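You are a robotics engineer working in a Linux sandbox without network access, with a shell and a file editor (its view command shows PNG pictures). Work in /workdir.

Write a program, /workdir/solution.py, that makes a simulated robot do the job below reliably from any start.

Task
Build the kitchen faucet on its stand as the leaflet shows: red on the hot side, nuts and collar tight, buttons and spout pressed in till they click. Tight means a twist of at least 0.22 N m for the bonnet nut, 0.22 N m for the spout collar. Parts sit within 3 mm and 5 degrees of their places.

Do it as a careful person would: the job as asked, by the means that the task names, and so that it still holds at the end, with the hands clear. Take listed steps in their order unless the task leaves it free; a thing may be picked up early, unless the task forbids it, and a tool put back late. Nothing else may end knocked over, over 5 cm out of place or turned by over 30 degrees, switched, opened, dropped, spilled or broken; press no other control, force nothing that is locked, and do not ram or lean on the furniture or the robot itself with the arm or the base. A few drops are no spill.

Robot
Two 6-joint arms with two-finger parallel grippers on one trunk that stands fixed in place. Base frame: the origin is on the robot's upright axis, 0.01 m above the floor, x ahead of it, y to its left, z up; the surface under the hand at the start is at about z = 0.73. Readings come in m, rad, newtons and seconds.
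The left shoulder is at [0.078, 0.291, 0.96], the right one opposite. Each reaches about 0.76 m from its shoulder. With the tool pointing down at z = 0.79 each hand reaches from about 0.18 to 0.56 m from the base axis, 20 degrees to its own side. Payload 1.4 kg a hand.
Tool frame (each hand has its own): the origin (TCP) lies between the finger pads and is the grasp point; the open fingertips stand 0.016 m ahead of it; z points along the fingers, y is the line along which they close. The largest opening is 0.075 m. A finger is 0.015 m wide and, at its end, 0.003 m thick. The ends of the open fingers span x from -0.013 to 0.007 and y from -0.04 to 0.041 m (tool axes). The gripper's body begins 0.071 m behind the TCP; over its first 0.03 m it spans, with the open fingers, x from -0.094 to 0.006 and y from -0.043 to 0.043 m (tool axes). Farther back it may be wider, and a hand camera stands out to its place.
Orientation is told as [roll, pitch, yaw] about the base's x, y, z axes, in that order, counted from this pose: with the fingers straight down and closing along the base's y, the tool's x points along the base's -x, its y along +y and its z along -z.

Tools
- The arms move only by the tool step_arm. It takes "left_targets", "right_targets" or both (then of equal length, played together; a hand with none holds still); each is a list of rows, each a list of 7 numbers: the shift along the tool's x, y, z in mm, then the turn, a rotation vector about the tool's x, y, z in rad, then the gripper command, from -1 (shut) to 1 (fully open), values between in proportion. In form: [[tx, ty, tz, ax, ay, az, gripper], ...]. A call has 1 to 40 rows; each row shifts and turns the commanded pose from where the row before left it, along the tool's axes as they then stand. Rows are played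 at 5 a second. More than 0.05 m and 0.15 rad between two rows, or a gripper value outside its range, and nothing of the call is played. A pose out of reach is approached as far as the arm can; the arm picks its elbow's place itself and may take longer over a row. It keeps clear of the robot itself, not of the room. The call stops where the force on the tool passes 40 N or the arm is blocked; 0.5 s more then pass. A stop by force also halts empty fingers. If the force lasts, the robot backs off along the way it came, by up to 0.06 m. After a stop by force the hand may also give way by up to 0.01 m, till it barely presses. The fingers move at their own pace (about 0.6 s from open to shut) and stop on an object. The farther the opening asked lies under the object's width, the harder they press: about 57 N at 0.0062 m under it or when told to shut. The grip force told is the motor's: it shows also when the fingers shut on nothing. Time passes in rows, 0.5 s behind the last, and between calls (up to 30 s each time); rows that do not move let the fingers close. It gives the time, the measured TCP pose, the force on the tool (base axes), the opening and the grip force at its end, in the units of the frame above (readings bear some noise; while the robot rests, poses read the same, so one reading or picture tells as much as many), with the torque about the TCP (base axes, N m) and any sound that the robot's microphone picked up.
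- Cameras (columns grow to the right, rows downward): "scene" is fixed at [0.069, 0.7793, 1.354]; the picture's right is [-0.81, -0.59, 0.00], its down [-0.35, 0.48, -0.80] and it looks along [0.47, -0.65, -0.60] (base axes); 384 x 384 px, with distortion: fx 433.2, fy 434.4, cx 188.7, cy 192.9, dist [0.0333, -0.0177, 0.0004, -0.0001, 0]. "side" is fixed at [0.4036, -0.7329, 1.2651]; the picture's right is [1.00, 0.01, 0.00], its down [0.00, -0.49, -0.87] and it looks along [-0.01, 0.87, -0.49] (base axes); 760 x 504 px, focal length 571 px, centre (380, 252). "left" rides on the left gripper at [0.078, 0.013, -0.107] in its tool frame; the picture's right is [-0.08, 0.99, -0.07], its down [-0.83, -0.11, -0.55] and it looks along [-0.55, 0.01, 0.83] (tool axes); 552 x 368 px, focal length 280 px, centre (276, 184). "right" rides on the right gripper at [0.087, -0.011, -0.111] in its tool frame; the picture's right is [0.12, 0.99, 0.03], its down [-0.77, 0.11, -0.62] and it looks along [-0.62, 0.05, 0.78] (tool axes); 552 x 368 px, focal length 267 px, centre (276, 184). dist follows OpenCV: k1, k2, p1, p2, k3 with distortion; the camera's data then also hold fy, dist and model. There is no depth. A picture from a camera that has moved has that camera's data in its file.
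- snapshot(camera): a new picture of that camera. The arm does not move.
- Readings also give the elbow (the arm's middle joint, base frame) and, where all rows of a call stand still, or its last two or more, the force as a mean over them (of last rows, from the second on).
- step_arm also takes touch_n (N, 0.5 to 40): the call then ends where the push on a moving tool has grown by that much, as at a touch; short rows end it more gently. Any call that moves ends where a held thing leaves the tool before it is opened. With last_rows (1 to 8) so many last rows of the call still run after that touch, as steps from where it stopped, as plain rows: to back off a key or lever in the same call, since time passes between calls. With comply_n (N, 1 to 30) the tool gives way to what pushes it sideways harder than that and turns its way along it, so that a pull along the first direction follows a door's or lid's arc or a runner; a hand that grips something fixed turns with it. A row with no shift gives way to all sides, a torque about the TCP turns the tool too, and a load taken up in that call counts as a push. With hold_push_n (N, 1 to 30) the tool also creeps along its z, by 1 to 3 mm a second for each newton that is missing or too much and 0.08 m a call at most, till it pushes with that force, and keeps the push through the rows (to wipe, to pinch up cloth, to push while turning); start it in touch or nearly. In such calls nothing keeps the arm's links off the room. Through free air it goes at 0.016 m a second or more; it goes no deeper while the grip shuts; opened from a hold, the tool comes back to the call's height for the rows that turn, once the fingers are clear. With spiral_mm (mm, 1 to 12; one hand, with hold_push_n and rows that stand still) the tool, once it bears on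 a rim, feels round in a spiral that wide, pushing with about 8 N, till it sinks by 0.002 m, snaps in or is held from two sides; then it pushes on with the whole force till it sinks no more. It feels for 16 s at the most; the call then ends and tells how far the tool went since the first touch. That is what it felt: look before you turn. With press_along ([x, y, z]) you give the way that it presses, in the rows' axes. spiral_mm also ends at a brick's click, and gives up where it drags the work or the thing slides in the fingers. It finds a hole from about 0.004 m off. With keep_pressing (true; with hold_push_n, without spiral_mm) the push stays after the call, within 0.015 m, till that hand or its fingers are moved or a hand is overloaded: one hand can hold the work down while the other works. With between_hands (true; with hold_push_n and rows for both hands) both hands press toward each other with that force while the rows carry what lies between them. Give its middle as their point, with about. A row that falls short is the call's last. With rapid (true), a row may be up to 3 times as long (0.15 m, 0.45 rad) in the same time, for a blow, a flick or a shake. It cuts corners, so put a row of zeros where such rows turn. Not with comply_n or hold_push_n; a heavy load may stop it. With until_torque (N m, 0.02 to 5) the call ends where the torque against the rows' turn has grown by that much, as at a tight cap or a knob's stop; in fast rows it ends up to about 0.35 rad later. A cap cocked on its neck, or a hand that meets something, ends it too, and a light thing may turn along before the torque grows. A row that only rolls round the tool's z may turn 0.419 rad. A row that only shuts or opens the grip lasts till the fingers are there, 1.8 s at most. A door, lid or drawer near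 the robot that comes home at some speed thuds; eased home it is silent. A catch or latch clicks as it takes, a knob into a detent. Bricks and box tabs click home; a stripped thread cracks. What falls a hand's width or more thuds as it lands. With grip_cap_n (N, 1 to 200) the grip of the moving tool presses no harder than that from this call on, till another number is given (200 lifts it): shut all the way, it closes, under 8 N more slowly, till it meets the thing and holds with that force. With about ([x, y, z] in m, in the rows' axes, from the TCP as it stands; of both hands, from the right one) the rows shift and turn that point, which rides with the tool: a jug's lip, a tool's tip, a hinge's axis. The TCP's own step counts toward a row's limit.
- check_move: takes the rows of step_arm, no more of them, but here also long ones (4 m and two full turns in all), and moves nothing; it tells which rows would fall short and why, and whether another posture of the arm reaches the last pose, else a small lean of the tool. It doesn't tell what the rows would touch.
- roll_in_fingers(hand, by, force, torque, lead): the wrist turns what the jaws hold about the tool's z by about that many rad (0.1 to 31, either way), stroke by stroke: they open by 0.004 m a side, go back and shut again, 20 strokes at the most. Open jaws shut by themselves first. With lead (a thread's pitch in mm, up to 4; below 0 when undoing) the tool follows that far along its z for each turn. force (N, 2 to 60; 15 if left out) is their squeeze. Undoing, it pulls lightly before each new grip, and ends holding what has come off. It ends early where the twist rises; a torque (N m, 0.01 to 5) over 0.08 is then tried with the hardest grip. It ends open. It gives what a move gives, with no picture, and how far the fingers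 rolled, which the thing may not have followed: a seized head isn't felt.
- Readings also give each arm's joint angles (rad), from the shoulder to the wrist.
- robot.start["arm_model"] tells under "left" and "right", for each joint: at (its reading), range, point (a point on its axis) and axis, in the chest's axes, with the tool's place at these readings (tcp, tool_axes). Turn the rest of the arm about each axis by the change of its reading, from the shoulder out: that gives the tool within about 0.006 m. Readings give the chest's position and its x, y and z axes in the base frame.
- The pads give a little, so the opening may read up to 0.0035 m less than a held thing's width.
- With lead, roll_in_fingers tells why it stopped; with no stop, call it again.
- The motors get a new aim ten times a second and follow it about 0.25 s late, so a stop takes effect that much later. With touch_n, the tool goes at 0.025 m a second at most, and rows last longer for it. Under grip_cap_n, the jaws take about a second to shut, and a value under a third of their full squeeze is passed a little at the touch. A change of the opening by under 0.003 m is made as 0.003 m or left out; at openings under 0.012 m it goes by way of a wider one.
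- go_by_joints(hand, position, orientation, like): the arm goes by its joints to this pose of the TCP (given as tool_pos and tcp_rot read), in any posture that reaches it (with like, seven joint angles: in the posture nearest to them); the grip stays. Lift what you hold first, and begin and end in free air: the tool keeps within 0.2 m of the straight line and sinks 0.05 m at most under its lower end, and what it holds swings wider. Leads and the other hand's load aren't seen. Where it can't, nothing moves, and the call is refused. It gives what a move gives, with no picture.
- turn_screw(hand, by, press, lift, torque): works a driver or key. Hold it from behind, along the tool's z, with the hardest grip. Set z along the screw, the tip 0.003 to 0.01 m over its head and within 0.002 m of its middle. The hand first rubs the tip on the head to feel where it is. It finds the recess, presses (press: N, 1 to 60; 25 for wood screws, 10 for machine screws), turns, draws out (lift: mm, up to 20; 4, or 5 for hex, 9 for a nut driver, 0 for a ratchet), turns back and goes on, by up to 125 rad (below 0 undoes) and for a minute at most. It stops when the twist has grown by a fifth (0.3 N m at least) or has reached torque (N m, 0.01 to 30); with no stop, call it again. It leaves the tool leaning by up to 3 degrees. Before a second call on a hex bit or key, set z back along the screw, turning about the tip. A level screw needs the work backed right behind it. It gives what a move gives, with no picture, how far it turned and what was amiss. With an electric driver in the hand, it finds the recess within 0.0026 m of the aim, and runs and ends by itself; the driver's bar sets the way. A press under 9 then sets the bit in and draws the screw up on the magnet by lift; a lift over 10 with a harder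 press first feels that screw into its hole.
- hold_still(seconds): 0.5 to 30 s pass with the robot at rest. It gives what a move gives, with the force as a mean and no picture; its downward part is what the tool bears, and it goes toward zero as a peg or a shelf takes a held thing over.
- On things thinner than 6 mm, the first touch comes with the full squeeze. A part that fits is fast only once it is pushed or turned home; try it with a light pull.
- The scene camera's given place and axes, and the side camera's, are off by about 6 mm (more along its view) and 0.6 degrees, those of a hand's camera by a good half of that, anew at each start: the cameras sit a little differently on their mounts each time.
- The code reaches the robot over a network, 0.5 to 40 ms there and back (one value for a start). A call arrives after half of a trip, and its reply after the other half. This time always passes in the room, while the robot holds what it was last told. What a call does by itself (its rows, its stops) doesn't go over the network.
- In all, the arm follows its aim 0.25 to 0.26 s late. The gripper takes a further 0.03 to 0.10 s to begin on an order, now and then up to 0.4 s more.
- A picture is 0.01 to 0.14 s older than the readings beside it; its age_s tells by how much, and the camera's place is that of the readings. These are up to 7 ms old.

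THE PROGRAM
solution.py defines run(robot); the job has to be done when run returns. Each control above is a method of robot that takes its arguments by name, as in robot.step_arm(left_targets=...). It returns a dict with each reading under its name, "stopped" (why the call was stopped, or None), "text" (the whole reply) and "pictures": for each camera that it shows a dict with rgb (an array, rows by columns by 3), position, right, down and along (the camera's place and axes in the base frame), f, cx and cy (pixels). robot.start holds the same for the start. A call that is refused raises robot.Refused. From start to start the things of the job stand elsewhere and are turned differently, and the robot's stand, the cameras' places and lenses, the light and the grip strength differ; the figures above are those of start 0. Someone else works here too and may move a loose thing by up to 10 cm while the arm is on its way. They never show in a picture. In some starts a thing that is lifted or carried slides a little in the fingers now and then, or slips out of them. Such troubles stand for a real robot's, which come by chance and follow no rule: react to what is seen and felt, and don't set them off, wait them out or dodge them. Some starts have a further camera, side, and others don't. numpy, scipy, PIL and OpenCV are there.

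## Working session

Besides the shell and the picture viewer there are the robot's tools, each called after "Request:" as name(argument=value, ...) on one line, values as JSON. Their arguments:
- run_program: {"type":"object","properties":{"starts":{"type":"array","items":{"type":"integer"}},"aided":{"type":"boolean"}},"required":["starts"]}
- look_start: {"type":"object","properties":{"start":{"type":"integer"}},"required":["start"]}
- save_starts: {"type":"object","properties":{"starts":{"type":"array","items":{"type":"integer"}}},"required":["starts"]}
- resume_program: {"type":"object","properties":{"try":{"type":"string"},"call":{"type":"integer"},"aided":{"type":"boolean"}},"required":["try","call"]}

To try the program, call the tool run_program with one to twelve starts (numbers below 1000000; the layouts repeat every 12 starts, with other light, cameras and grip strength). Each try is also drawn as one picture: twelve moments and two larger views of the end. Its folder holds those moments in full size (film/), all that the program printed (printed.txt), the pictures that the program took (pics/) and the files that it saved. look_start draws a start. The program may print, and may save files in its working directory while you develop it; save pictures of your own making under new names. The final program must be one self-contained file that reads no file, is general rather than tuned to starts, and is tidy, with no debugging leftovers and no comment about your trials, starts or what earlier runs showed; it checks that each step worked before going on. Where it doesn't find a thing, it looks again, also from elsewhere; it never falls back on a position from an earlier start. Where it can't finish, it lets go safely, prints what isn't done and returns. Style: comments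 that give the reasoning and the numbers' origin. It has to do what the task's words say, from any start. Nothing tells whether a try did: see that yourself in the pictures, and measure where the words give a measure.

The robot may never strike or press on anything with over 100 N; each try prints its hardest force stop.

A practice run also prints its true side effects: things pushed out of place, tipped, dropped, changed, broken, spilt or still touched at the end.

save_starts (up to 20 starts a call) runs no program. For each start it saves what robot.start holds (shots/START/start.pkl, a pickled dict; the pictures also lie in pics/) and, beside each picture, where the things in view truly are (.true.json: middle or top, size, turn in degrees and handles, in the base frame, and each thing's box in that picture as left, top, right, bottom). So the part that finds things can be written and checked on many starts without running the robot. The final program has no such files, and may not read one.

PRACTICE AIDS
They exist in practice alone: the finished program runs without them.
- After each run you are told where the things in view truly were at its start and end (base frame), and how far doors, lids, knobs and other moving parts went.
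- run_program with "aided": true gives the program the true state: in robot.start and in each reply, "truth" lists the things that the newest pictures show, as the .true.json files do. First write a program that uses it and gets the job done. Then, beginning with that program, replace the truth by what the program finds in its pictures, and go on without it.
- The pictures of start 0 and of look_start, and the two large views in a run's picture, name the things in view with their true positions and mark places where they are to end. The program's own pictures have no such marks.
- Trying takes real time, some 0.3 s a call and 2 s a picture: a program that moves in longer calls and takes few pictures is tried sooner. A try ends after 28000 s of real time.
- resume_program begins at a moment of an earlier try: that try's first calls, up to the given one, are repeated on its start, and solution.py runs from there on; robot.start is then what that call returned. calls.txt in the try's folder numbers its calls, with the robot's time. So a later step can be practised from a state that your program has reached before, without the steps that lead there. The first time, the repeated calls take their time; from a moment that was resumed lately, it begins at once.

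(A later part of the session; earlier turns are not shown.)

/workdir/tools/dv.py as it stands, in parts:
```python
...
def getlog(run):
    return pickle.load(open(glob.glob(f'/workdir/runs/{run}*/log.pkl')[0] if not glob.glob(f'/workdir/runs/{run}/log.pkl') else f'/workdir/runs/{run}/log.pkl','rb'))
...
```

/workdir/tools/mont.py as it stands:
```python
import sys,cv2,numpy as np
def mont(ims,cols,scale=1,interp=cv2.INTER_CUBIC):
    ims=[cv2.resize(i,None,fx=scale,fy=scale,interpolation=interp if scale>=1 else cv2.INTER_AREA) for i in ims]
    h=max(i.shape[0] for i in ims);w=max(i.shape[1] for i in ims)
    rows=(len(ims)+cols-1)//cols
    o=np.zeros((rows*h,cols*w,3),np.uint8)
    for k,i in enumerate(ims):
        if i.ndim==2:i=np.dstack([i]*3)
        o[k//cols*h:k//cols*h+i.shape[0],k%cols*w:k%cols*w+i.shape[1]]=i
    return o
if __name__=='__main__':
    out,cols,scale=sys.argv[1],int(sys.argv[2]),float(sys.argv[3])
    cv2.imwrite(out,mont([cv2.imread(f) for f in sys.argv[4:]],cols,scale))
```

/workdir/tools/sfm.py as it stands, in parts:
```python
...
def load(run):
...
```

```bash
cd /workdir && cat dev/rec.py dev/m2.py tools/dv.py tools/build.sh tools/both.sh py; cat /tmp/b.py; cat /tmp/p.py; ls runs
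```

```text
# ---- development only
import pickle, time, traceback
np.set_printoptions(precision=4,suppress=True,linewidth=170)
LOG=[];_T0=time.time();_F=[]
def dbg(*a):
    if not _F: _F.append(open('dbg.txt','w'))
    print(f'[{len(LOG)-1} {time.time()-_T0:.0f}s]',*a,file=_F[0],flush=True)
class Rec:
    def __init__(s,r): s._r=r;s.start=r.start;s.Refused=r.Refused;s._add('start',{},r.start)
    def _add(s,n,kw,r):
        d=dict(r);d['pictures']={c:{**p,'rgb':cv2.imencode('.png',p['rgb'])[1].tobytes()} for c,p in r.get('pictures',{}).items()}
        LOG.append([n,kw,d,{}])
        ex=[l for l in r['text'].split('\n') if not l.startswith(('time','left_','right_','chest','left joints','right joints','taken'))]
        if ex or r['stopped']: dbg('   >>',n,r['stopped'],ex)
    def __getattr__(s,n):
        def f(**kw):
            r=getattr(s._r,n)(**kw);s._add(n,kw,r);return r
        return f
_look=Arm.look
def _look2(self,*a,**k):
    v=_look(self,*a,**k);LOG[-1][3].update(side=self.side,q=v.q.copy(),offset=self.offset.copy(),mount=self.mount.copy(),width=v.width,aim=self.aim.copy(),motors=self.motors.copy(),pose=v.pose.copy());v.call=len(LOG)-1;return v
Arm.look=_look2
def run(robot):
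    try: main(Rec(robot))
    finally: pickle.dump(LOG,open('log.pkl','wb'))
SURVEY = [(0.29, 0.96, -0.15, 0.0, 0.2), (0.43, 1.0, 0.3, 1.3, 0.0), (0.33, 0.98, 0.25, -0.3, -0.25),
          (0.43, 1.0, 0.2, -1.3, 0.1), (0.29, 0.96, -0.1, 0.5, -0.1), (0.45, 1.0, 0.3, 0.0, 0.15)]
def main(robot):
    L,R=Arm(robot,'left'),Arm(robot,'right')
    def park(A): A.follow([np.array([.9 if A.side=='left' else -.9,0,0,-.15,0,0])])
    park(L)
    for A,s in ((R,-1),(L,1)):
        for k,az in enumerate(np.linspace(-.75,1.7,15)):
            r,z,tilt,yaw,roll=SURVEY[k%6]
            T=pose(A.base*[1,1,0])@spin(2,s*az)@pose([r,0,z])@spin(1,-tilt)@spin(0,roll)@spin(2,yaw)@FINGERS_DOWN
            q=inverse(A.base,T)
            if k==3: A.grip=-.9
            A.follow([q]);A.look();dbg(k,A.slack(q),(A.q-q)*1000)
        park(A)
    rng=np.random.default_rng(int(L.motors[1]*1e6)%1000)
    A=L;A.follow([inverse(A.base,pose([.48,.3,.9])@spin(1,-.25)@FINGERS_DOWN)])
    for k in range(40):
        ch=rng.uniform(-.012,.012,6);m=A.motors.copy();g=m-DROOP+ch;n=(1,3)[k%2]
        A.play(A.spaced([g+np.sign(ch)*1.5*FRICTION,g]*n));LOG[-1][3].update(ch=ch,n=n,got=A.motors-m)
import sys,pickle,glob;sys.path[:0]=['/workdir','/workdir/tools']
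from sol import *
import sol
from mont import mont
np.set_printoptions(precision=1,suppress=True,linewidth=200)
def getlog(run):
    return pickle.load(open(glob.glob(f'/workdir/runs/{run}*/log.pkl')[0] if not glob.glob(f'/workdir/runs/{run}/log.pkl') else f'/workdir/runs/{run}/log.pkl','rb'))
def dec(p): return {**p,'rgb':cv2.imdecode(np.frombuffer(p['rgb'],np.uint8),1)}
def show(ims,cols,scale=1,name='a'): cv2.imwrite(f'/workdir/v/{name}.png',mont([i[...,::-1] if i.ndim==3 else i for i in ims],cols,scale))
sol.dbg=print
class FakeRobot:
    def __init__(s,st): s.start=st
def loadviews(run,raw=True):
    "views with uncalibrated poses (raw) or as the program had them"
    L=getlog(run);rb=FakeRobot(L[0][2]);arms={h:Arm(rb,h) for h in('left','right')};V=[]
    for i,(n,kw,r,x) in enumerate(L):
        if 'time' in r:
            for a in arms.values(): a.read(r)
        if 'cp' in x:
            T=np.eye(4);T[:3,:3]=x['cR'];T[:3,3]=x['cp'];arms[x['h']].aim=inverse(arms[x['h']].base,T)
        if n=='snapshot' and kw['camera'] in arms:
            a=arms[kw['camera']]
            if 'aim' in x: a.aim=x['aim']
            if not raw: a.offset=x['offset'];a.mount=x['mount']
            v=View(dec(r['pictures'][a.side]),a);v.call=i;v.x=x;v.truth=r.get('truth');V.append(v)
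    return L,list(arms.values()),V
def overlay(v,things,half=None,out=300,others=(),centre=None):
    S=[Sighting(t,v,list(others)+list(things)) for t in things]
    P=[s.outline()[1] for s in S]
    c=centre if centre is not None else ((P[0].min(0)+P[0].max(0))/2 if len(P[0]) else v.project(things[0].place))
    if half is None: half=np.ptp(P[0],axis=0).max()/2+8 if len(P[0]) else 50
    k=out/(2*half);M=np.array([[k,0,out/2-k*c[0]],[0,k,out/2-k*c[1]]])
    im=cv2.warpAffine(v.rgb,M,(out,out),flags=cv2.INTER_CUBIC)
    for p,col in zip(P,[(0,255,0),(0,255,255),(255,0,255)]*20):
        for u in p@M[:,:2].T+M[:,2]: cv2.circle(im,tuple((u*16).round().astype(int)),10,col,-1,cv2.LINE_AA,4)
    return np.ascontiguousarray(im[::-1,::-1])
import warnings;warnings.filterwarnings('ignore',message='.*slice.*')
def ortho(T,z,xr,yr,k,W):
    x,y=np.meshgrid(np.arange(-xr,xr,1/k),np.arange(-yr,yr,1/k),indexing='ij');P=apply(T,np.stack([-x,-y,z+0*x],-1)*MM);a=[];
    for v in W:
        p=v.project(P).astype(np.float32);im=cv2.remap(v.rgb,p,None,1).astype(np.float32);im[cv2.remap(v.free,p,None,0)==0]=np.nan;a.append(im)
    im=np.nan_to_num(np.nanmean(a,0)).astype(np.uint8);im[::10*k,::4]=255;im[::4,::10*k]=255;return im
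def groups(pairs,reach=1.2,minn=15):
    "pairs: list of Sighting; per edge group the sideways(out)/up correction in mm"
    sh=pairs[0].thing.shape;gid=np.repeat(np.arange(len(sh.groups)),sh.groups);rows=[]
    for s in pairs:
        if not len(s):continue
        t,v=s.thing,s.view;w,p,n=s.outline();e=sh.edges[s.index]
        d=np.where(e[:,6:]!=0,unit(s.points-e[:,:3]),unit(np.cross(e[:,3:6],UP)))@t.pose[:3,:3].T
        rows.append((s,p,n,gid[s.index],np.c_[((v.project(w+d*MM)-p)*n).sum(1),((v.project(w+t.pose[:3,2]*MM)-p)*n).sum(1)]))
    X=np.zeros((len(sh.groups),2));G=np.concatenate([r[3] for r in rows]);J=np.vstack([r[4] for r in rows])
    for it in range(6):
        o,m=map(np.concatenate,zip(*[s.peaks(p+n*(j*X[g]).sum(1)[:,None],n,reach if it<3 else .9) for s,p,n,g,j in rows]))
        for g in set(G):
            k=G==g;A=J[k]*m[k,None];X[g]+=np.linalg.solve(A.T@A+np.eye(2)*.3,A.T@(o[k]*m[k]))
    for g in sorted(set(G)):
        e=sh.edges[gid==g];c=e[:,:3].mean(0)/MM;k=G==g
        if k.sum()>=minn: print(f"  {t.kind} g{g} c=({c[0]:.1f},{c[1]:.1f},{c[2]:.1f})",f"sil {e[0,6]/MM:.1f}" if e[0,6] else ('line' if abs(e[0,3:6]@e[len(e)//3,3:6])>.999 else f"r={norm(e[:,:3]/MM-c).mean():.1f}"),f"n={k.sum()} m={m[k].mean():.2f} out {X[g,0]:+.1f} up {X[g,1]:+.1f}")
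def truethings(T,size=None):
    "truth list -> Things"
    out=[]
    if size is None: size=[t['size'][0]/.2615 for t in T if 'plate' in t['name']][0]
    for t in T:
        k=t['name'].split()[-1];c=np.array(t['centre']);a=np.radians(t['yaw'])
        if k in('leaflet','carton'):continue
        c[2]=t['foot_top_z'][0]
        if k in('plate','cartridge','spout'):a+=np.pi/2
        P=pose(c,[0,0,a])
        if k=='lever':P=P@pose([-.0255*size,0,0])
        if k=='spout':P=P@pose([.0535*size,0,0])
        out.append(Thing(k,P,size,{'hot':'red','cold':'blue'}.get(t['name'].split()[0])));out[-1].tilt=t['tilt']
    return out
cd /workdir; cat src/*.py > sol.py
if [ -n "$1" ]; then cat sol.py dev/rec.py "$@" > solution.py; else cp sol.py solution.py; fi
python3 -m py_compile solution.py
cd /workdir; ./py $1 0 1 2 3 4 5 > /tmp/o1 2>&1 & ./py $1 6 7 8 9 10 11 >/tmp/o2 2>&1; wait; cat /tmp/o1 /tmp/o2
#!/bin/bash
PYTHONPATH=/workdir/tools:$PYTHONPATH OPENBLAS_NUM_THREADS=1 exec python3 "$@"
from dv import *
import time
def report(S,TT):
    o={}
    for m,t in S.tried:
        near=[u for u in TT if norm((u.place-t.place)[:2])<.022]
        ok=any((u.kind,u.colour)==(t.kind,t.colour) for u in near) or (t.kind in('stand','block','strip') and t in S.things)
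        if ok or m>.3: o.setdefault(str(t)[:7],[]).append(f"{m*100:.0f}"+('' if ok else '!'+(near[0].kind[:2] if near else ''))+('' if ok==(t in S.things) else '###'))
    return ' | '.join(k+' '+','.join(v) for k,v in o.items())
for s in map(int,sys.argv[1:]):
    L,arms,V=loadviews(f'008_start{s}');t0=time.time();TT=pickle.load(open(f'/tmp/t{s}.pkl','rb'))[1]
    for a in arms: find_mount(a,[v for v in V if v.arm is a][:3])
    for v in V:v.place_camera()
    S=Scene(arms,V);r=[]
    S.find([('stand',None)],V);r.append(report(S,TT));S.adjust(seek=(4,2))
    S.find([(k,None) for k in('plate','strip','block')],V);r.append(report(S,TT));S.adjust()
    S.find([(k,None) for k in('nut','nut','bell','bell','lever','lever','collar','spout')]+[(k,c) for k in('cartridge','button') for c in HUES],V);r.append(report(S,TT));S.adjust()
    print(s,len(S.things),f'size {S.size:.3f} {TT[0].size:.3f} {time.time()-t0:.0f}s',' | '.join(r))
    for v in V:
        for k in('tones','gradients','weighted'): v.__dict__.pop(k,None)
    pickle.dump((S,TT),open(f'/tmp/s{s}.pkl','wb'))
from dv import *
import time
SE=dict(plate=(41,40),cartridge=(46.5,35),nut=(55,62),collar=(55,26),bell=(53,64),lever=(86.5,30),button=(102,15),spout=(52,45))
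for s in map(int,sys.argv[1:]):
    S,TT=pickle.load(open(f'/tmp/s{s}.pkl','rb'));t0=time.time();S.add_tall_things();st=S.things[0];o=[]
    for t in S.things:
        if t.kind not in SE:continue
        for y in ([0] if t.kind in('plate','collar','spout') else [1] if t.colour=='red' else [-1] if t.colour else [1,-1]):
            goal=st.pose@pose(np.array([0,y*PITCH,SE[t.kind][0]])*MM*S.size,UP*y*np.pi/2*(t.kind=='lever'))
            c,a,g=plan_carry(S,t,t.pose,goal,SE[t.kind][1]*MM)
            if c>2 or t.kind in('plate','spout'):o.append(f"{t.kind[:4]}{y or ''} {c:.1f}"+(f"{a.side[0]}{np.degrees(g.tilt):.0f}" if a else '')+(str((g.tool[:3,3]/MM).round())+f'{np.degrees(yaw_of(g.tool@FINGERS_DOWN)):.0f}' if a and t.kind in('plate','spout') else ''))
    print(s,f'{time.time()-t0:.0f}s',[[round(float(norm((st.point(0,y*PITCH,0)-a.foot)[:2])),2) for a in S.arms] for y in(1,0,-1)],[(f.points.max(0)*100).round() for f in S.fixtures[3:]],'\n   ',' | '.join(o))
002_start0
004_start0
004_start1
004_start2
005_start0
005_start1
005_start2
006_start0
006_start1
006_start4
007_start0
008_start0
008_start1
008_start10
008_start11
008_start2
008_start3
008_start4
008_start5
008_start6
008_start7
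008_start8
008_start9
```

View /workdir/start0/pics/000_side.png

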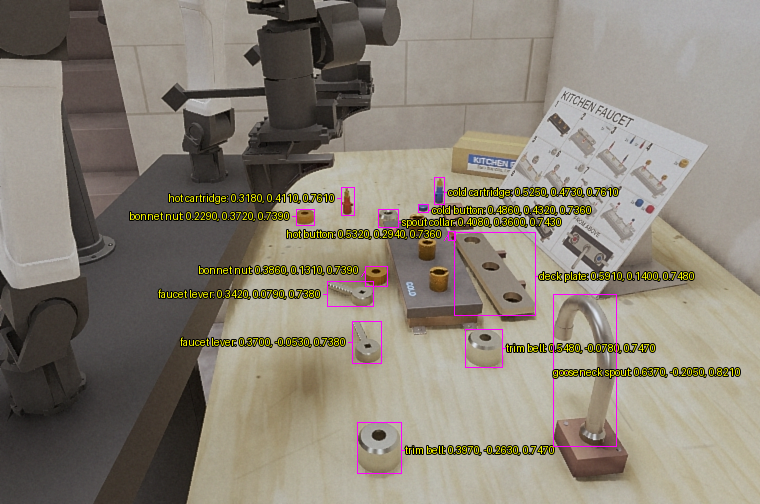

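```bash
cd /workdir && cat > /tmp/a.py <<'E'
from dv import *
import re,collections
C=collections.Counter()
for r in sorted(glob.glob('runs/*/log.pkl')):
    try:L=pickle.load(open(r,'rb'))
    except Exception as e: continue
    for e in L:
        try:d=e[2];t=d['text']
        except Exception: continue
        for l in t.split('\n'):
            if not l.startswith(('time','left_','right_','chest','taken')): C[re.sub(r'-?[\d.]+','#',l)[:260]+' || '+re.sub(r'-?[\d.]+','#',str(d.get('stopped')))[:100]]+=1
for k,v in C.most_common(14):print(v,k)
for s in range(12):
    L=getlog(f'008_start{s}');t=[t for t in L[0][2]['truth'] if 'leaflet' in t['name']]
    print(s,[(u['centre'],u['foot_top_z']) for u in t])
print(L[5][2].keys())
E
./py /tmp/a.py
```

```text
1445 left joints allow a turn about the tool's z of: [#, #] || None
561 right joints allow a turn about the tool's z of: [#, #] || None
10 stops so far: #, the hardest at # N || None
1 left joints allow a turn about the tool's z of: [#, #] || stopped in row # (left hand): the force on the tool passed its limit at # N (the readings are from a
1 stops so far: #, the hardest at # N || stopped in row # (left hand): the force on the tool passed its limit at # N (the readings are from a
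1 stopped in row # (left hand): the force on the tool passed its limit at # N (the readings are from after the stop); the commanded pose is now the measured one || stopped in row # (left hand): the force on the tool passed its limit at # N (the readings are from a
0 []
1 []
2 []
3 []
4 []
5 []
6 []
7 []
8 []
9 []
10 []
11 []
dict_keys(['stopped', 'text', 'taken', 'truth', 'pictures'])
```

```bash
cd /workdir && cat > /tmp/a.py <<'E'
from dv import *
for s in range(12):
    L=getlog(f'008_start{s}');T={t['name']:t for e in L for t in e[2].get('truth') or []}
    print(s,[(k,u['centre'],u['foot_top_z']) for k,u in T.items() if 'leaf' in k or 'cart' in k and 'cartridge' not in k])
print(T['spout collar']);print(L[4][2]['text'])
E
./py /tmp/a.py; grep -rhi "short" runs/*/dbg.txt runs/*/printed.txt | cut -c1-330 | head -3
```

```text
0 [('leaflet', [0.789, 0.292, 0.859], [0.73, 0.988]), ('empty faucet carton', [0.732, 0.681, 0.765], [0.73, 0.8])]
1 [('leaflet', [0.801, 0.136, 0.858], [0.734, 0.981])]
2 [('leaflet', [0.795, 0.169, 0.871], [0.74, 1.002])]
3 [('leaflet', [0.741, 0.386, 0.867], [0.734, 0.999]), ('empty faucet carton', [0.635, 0.851, 0.771], [0.735, 0.807])]
4 [('leaflet', [0.799, 0.047, 0.87], [0.732, 1.009])]
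5 [('leaflet', [0.741, 0.305, 0.856], [0.73, 0.981]), ('empty faucet carton', [0.707, 0.728, 0.767], [0.73, 0.804])]
6 [('leaflet', [0.824, 0.129, 0.865], [0.733, 0.996])]
7 [('leaflet', [0.837, 0.261, 0.87], [0.73, 1.009])]
8 [('leaflet', [0.657, 0.624, 0.885], [0.744, 1.025]), ('empty faucet carton', [0.232, 1.067, 0.778], [0.744, 0.812])]
9 [('leaflet', [0.755, 0.233, 0.865], [0.737, 0.993]), ('empty faucet carton', [0.737, 0.686, 0.771], [0.737, 0.805])]
10 [('leaflet', [0.824, 0.051, 0.855], [0.732, 0.978])]
11 [('leaflet', [0.828, 0.277, 0.876], [0.734, 1.019])]
{'name': 'spout collar', 'centre': [0.431, 0.487, 0.746], 'size': [0.041, 0.041, 0.025], 'yaw': -3.0, 'tilt': 0, 'foot_top_z': [0.734, 0.759]}
time: 9.9
left_tool_pos: [0.2215, 0.5002, 1.0412]
left_tcp_rot: [0.002, -0.159, 0.902]
left_wrist_force: [-0.9, -2.7, -0.4]
left_ft_torque: [0.02, 0.0, 0.05]
left_width: 0.075
left_finger_force: 0.1
left_joint angles: [-0.894, -0.007, 0.0, 1.573, 1.419, 1.574, 0.01]
left_elbow: [0.071, 0.3141, 1.2239]
right_tool_pos: [0.4209, -0.0666, 1.0052]
right_tcp_rot: [-0.297, -0.087, 1.883]
right_wrist_force: [1.0, -0.6, 0.7]
right_ft_torque: [-0.04, 0.02, 0.0]
right_width: 0.075
right_finger_force: 0.1
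right_joint angles: [0.679, 0.389, 0.0, 1.288, 1.157, 1.597, -1.196]
right_elbow: [0.154, -0.224, 1.2038]
right joints allow a turn about the tool's z of: [3.316, -0.698]
chest position: [0.0002, 0.0001, 0.96]
chest axes: [[1.0, 0.0, 0.0], [0.0, 1.0, 0.0], [0.0, 0.0, 1.0]]
left hand out of reach, approached as far as the arm can: row 5 (row 5: joint 4 at its end (1 is at the shoulder); short by 0.036 m and 0.0 rad)
```

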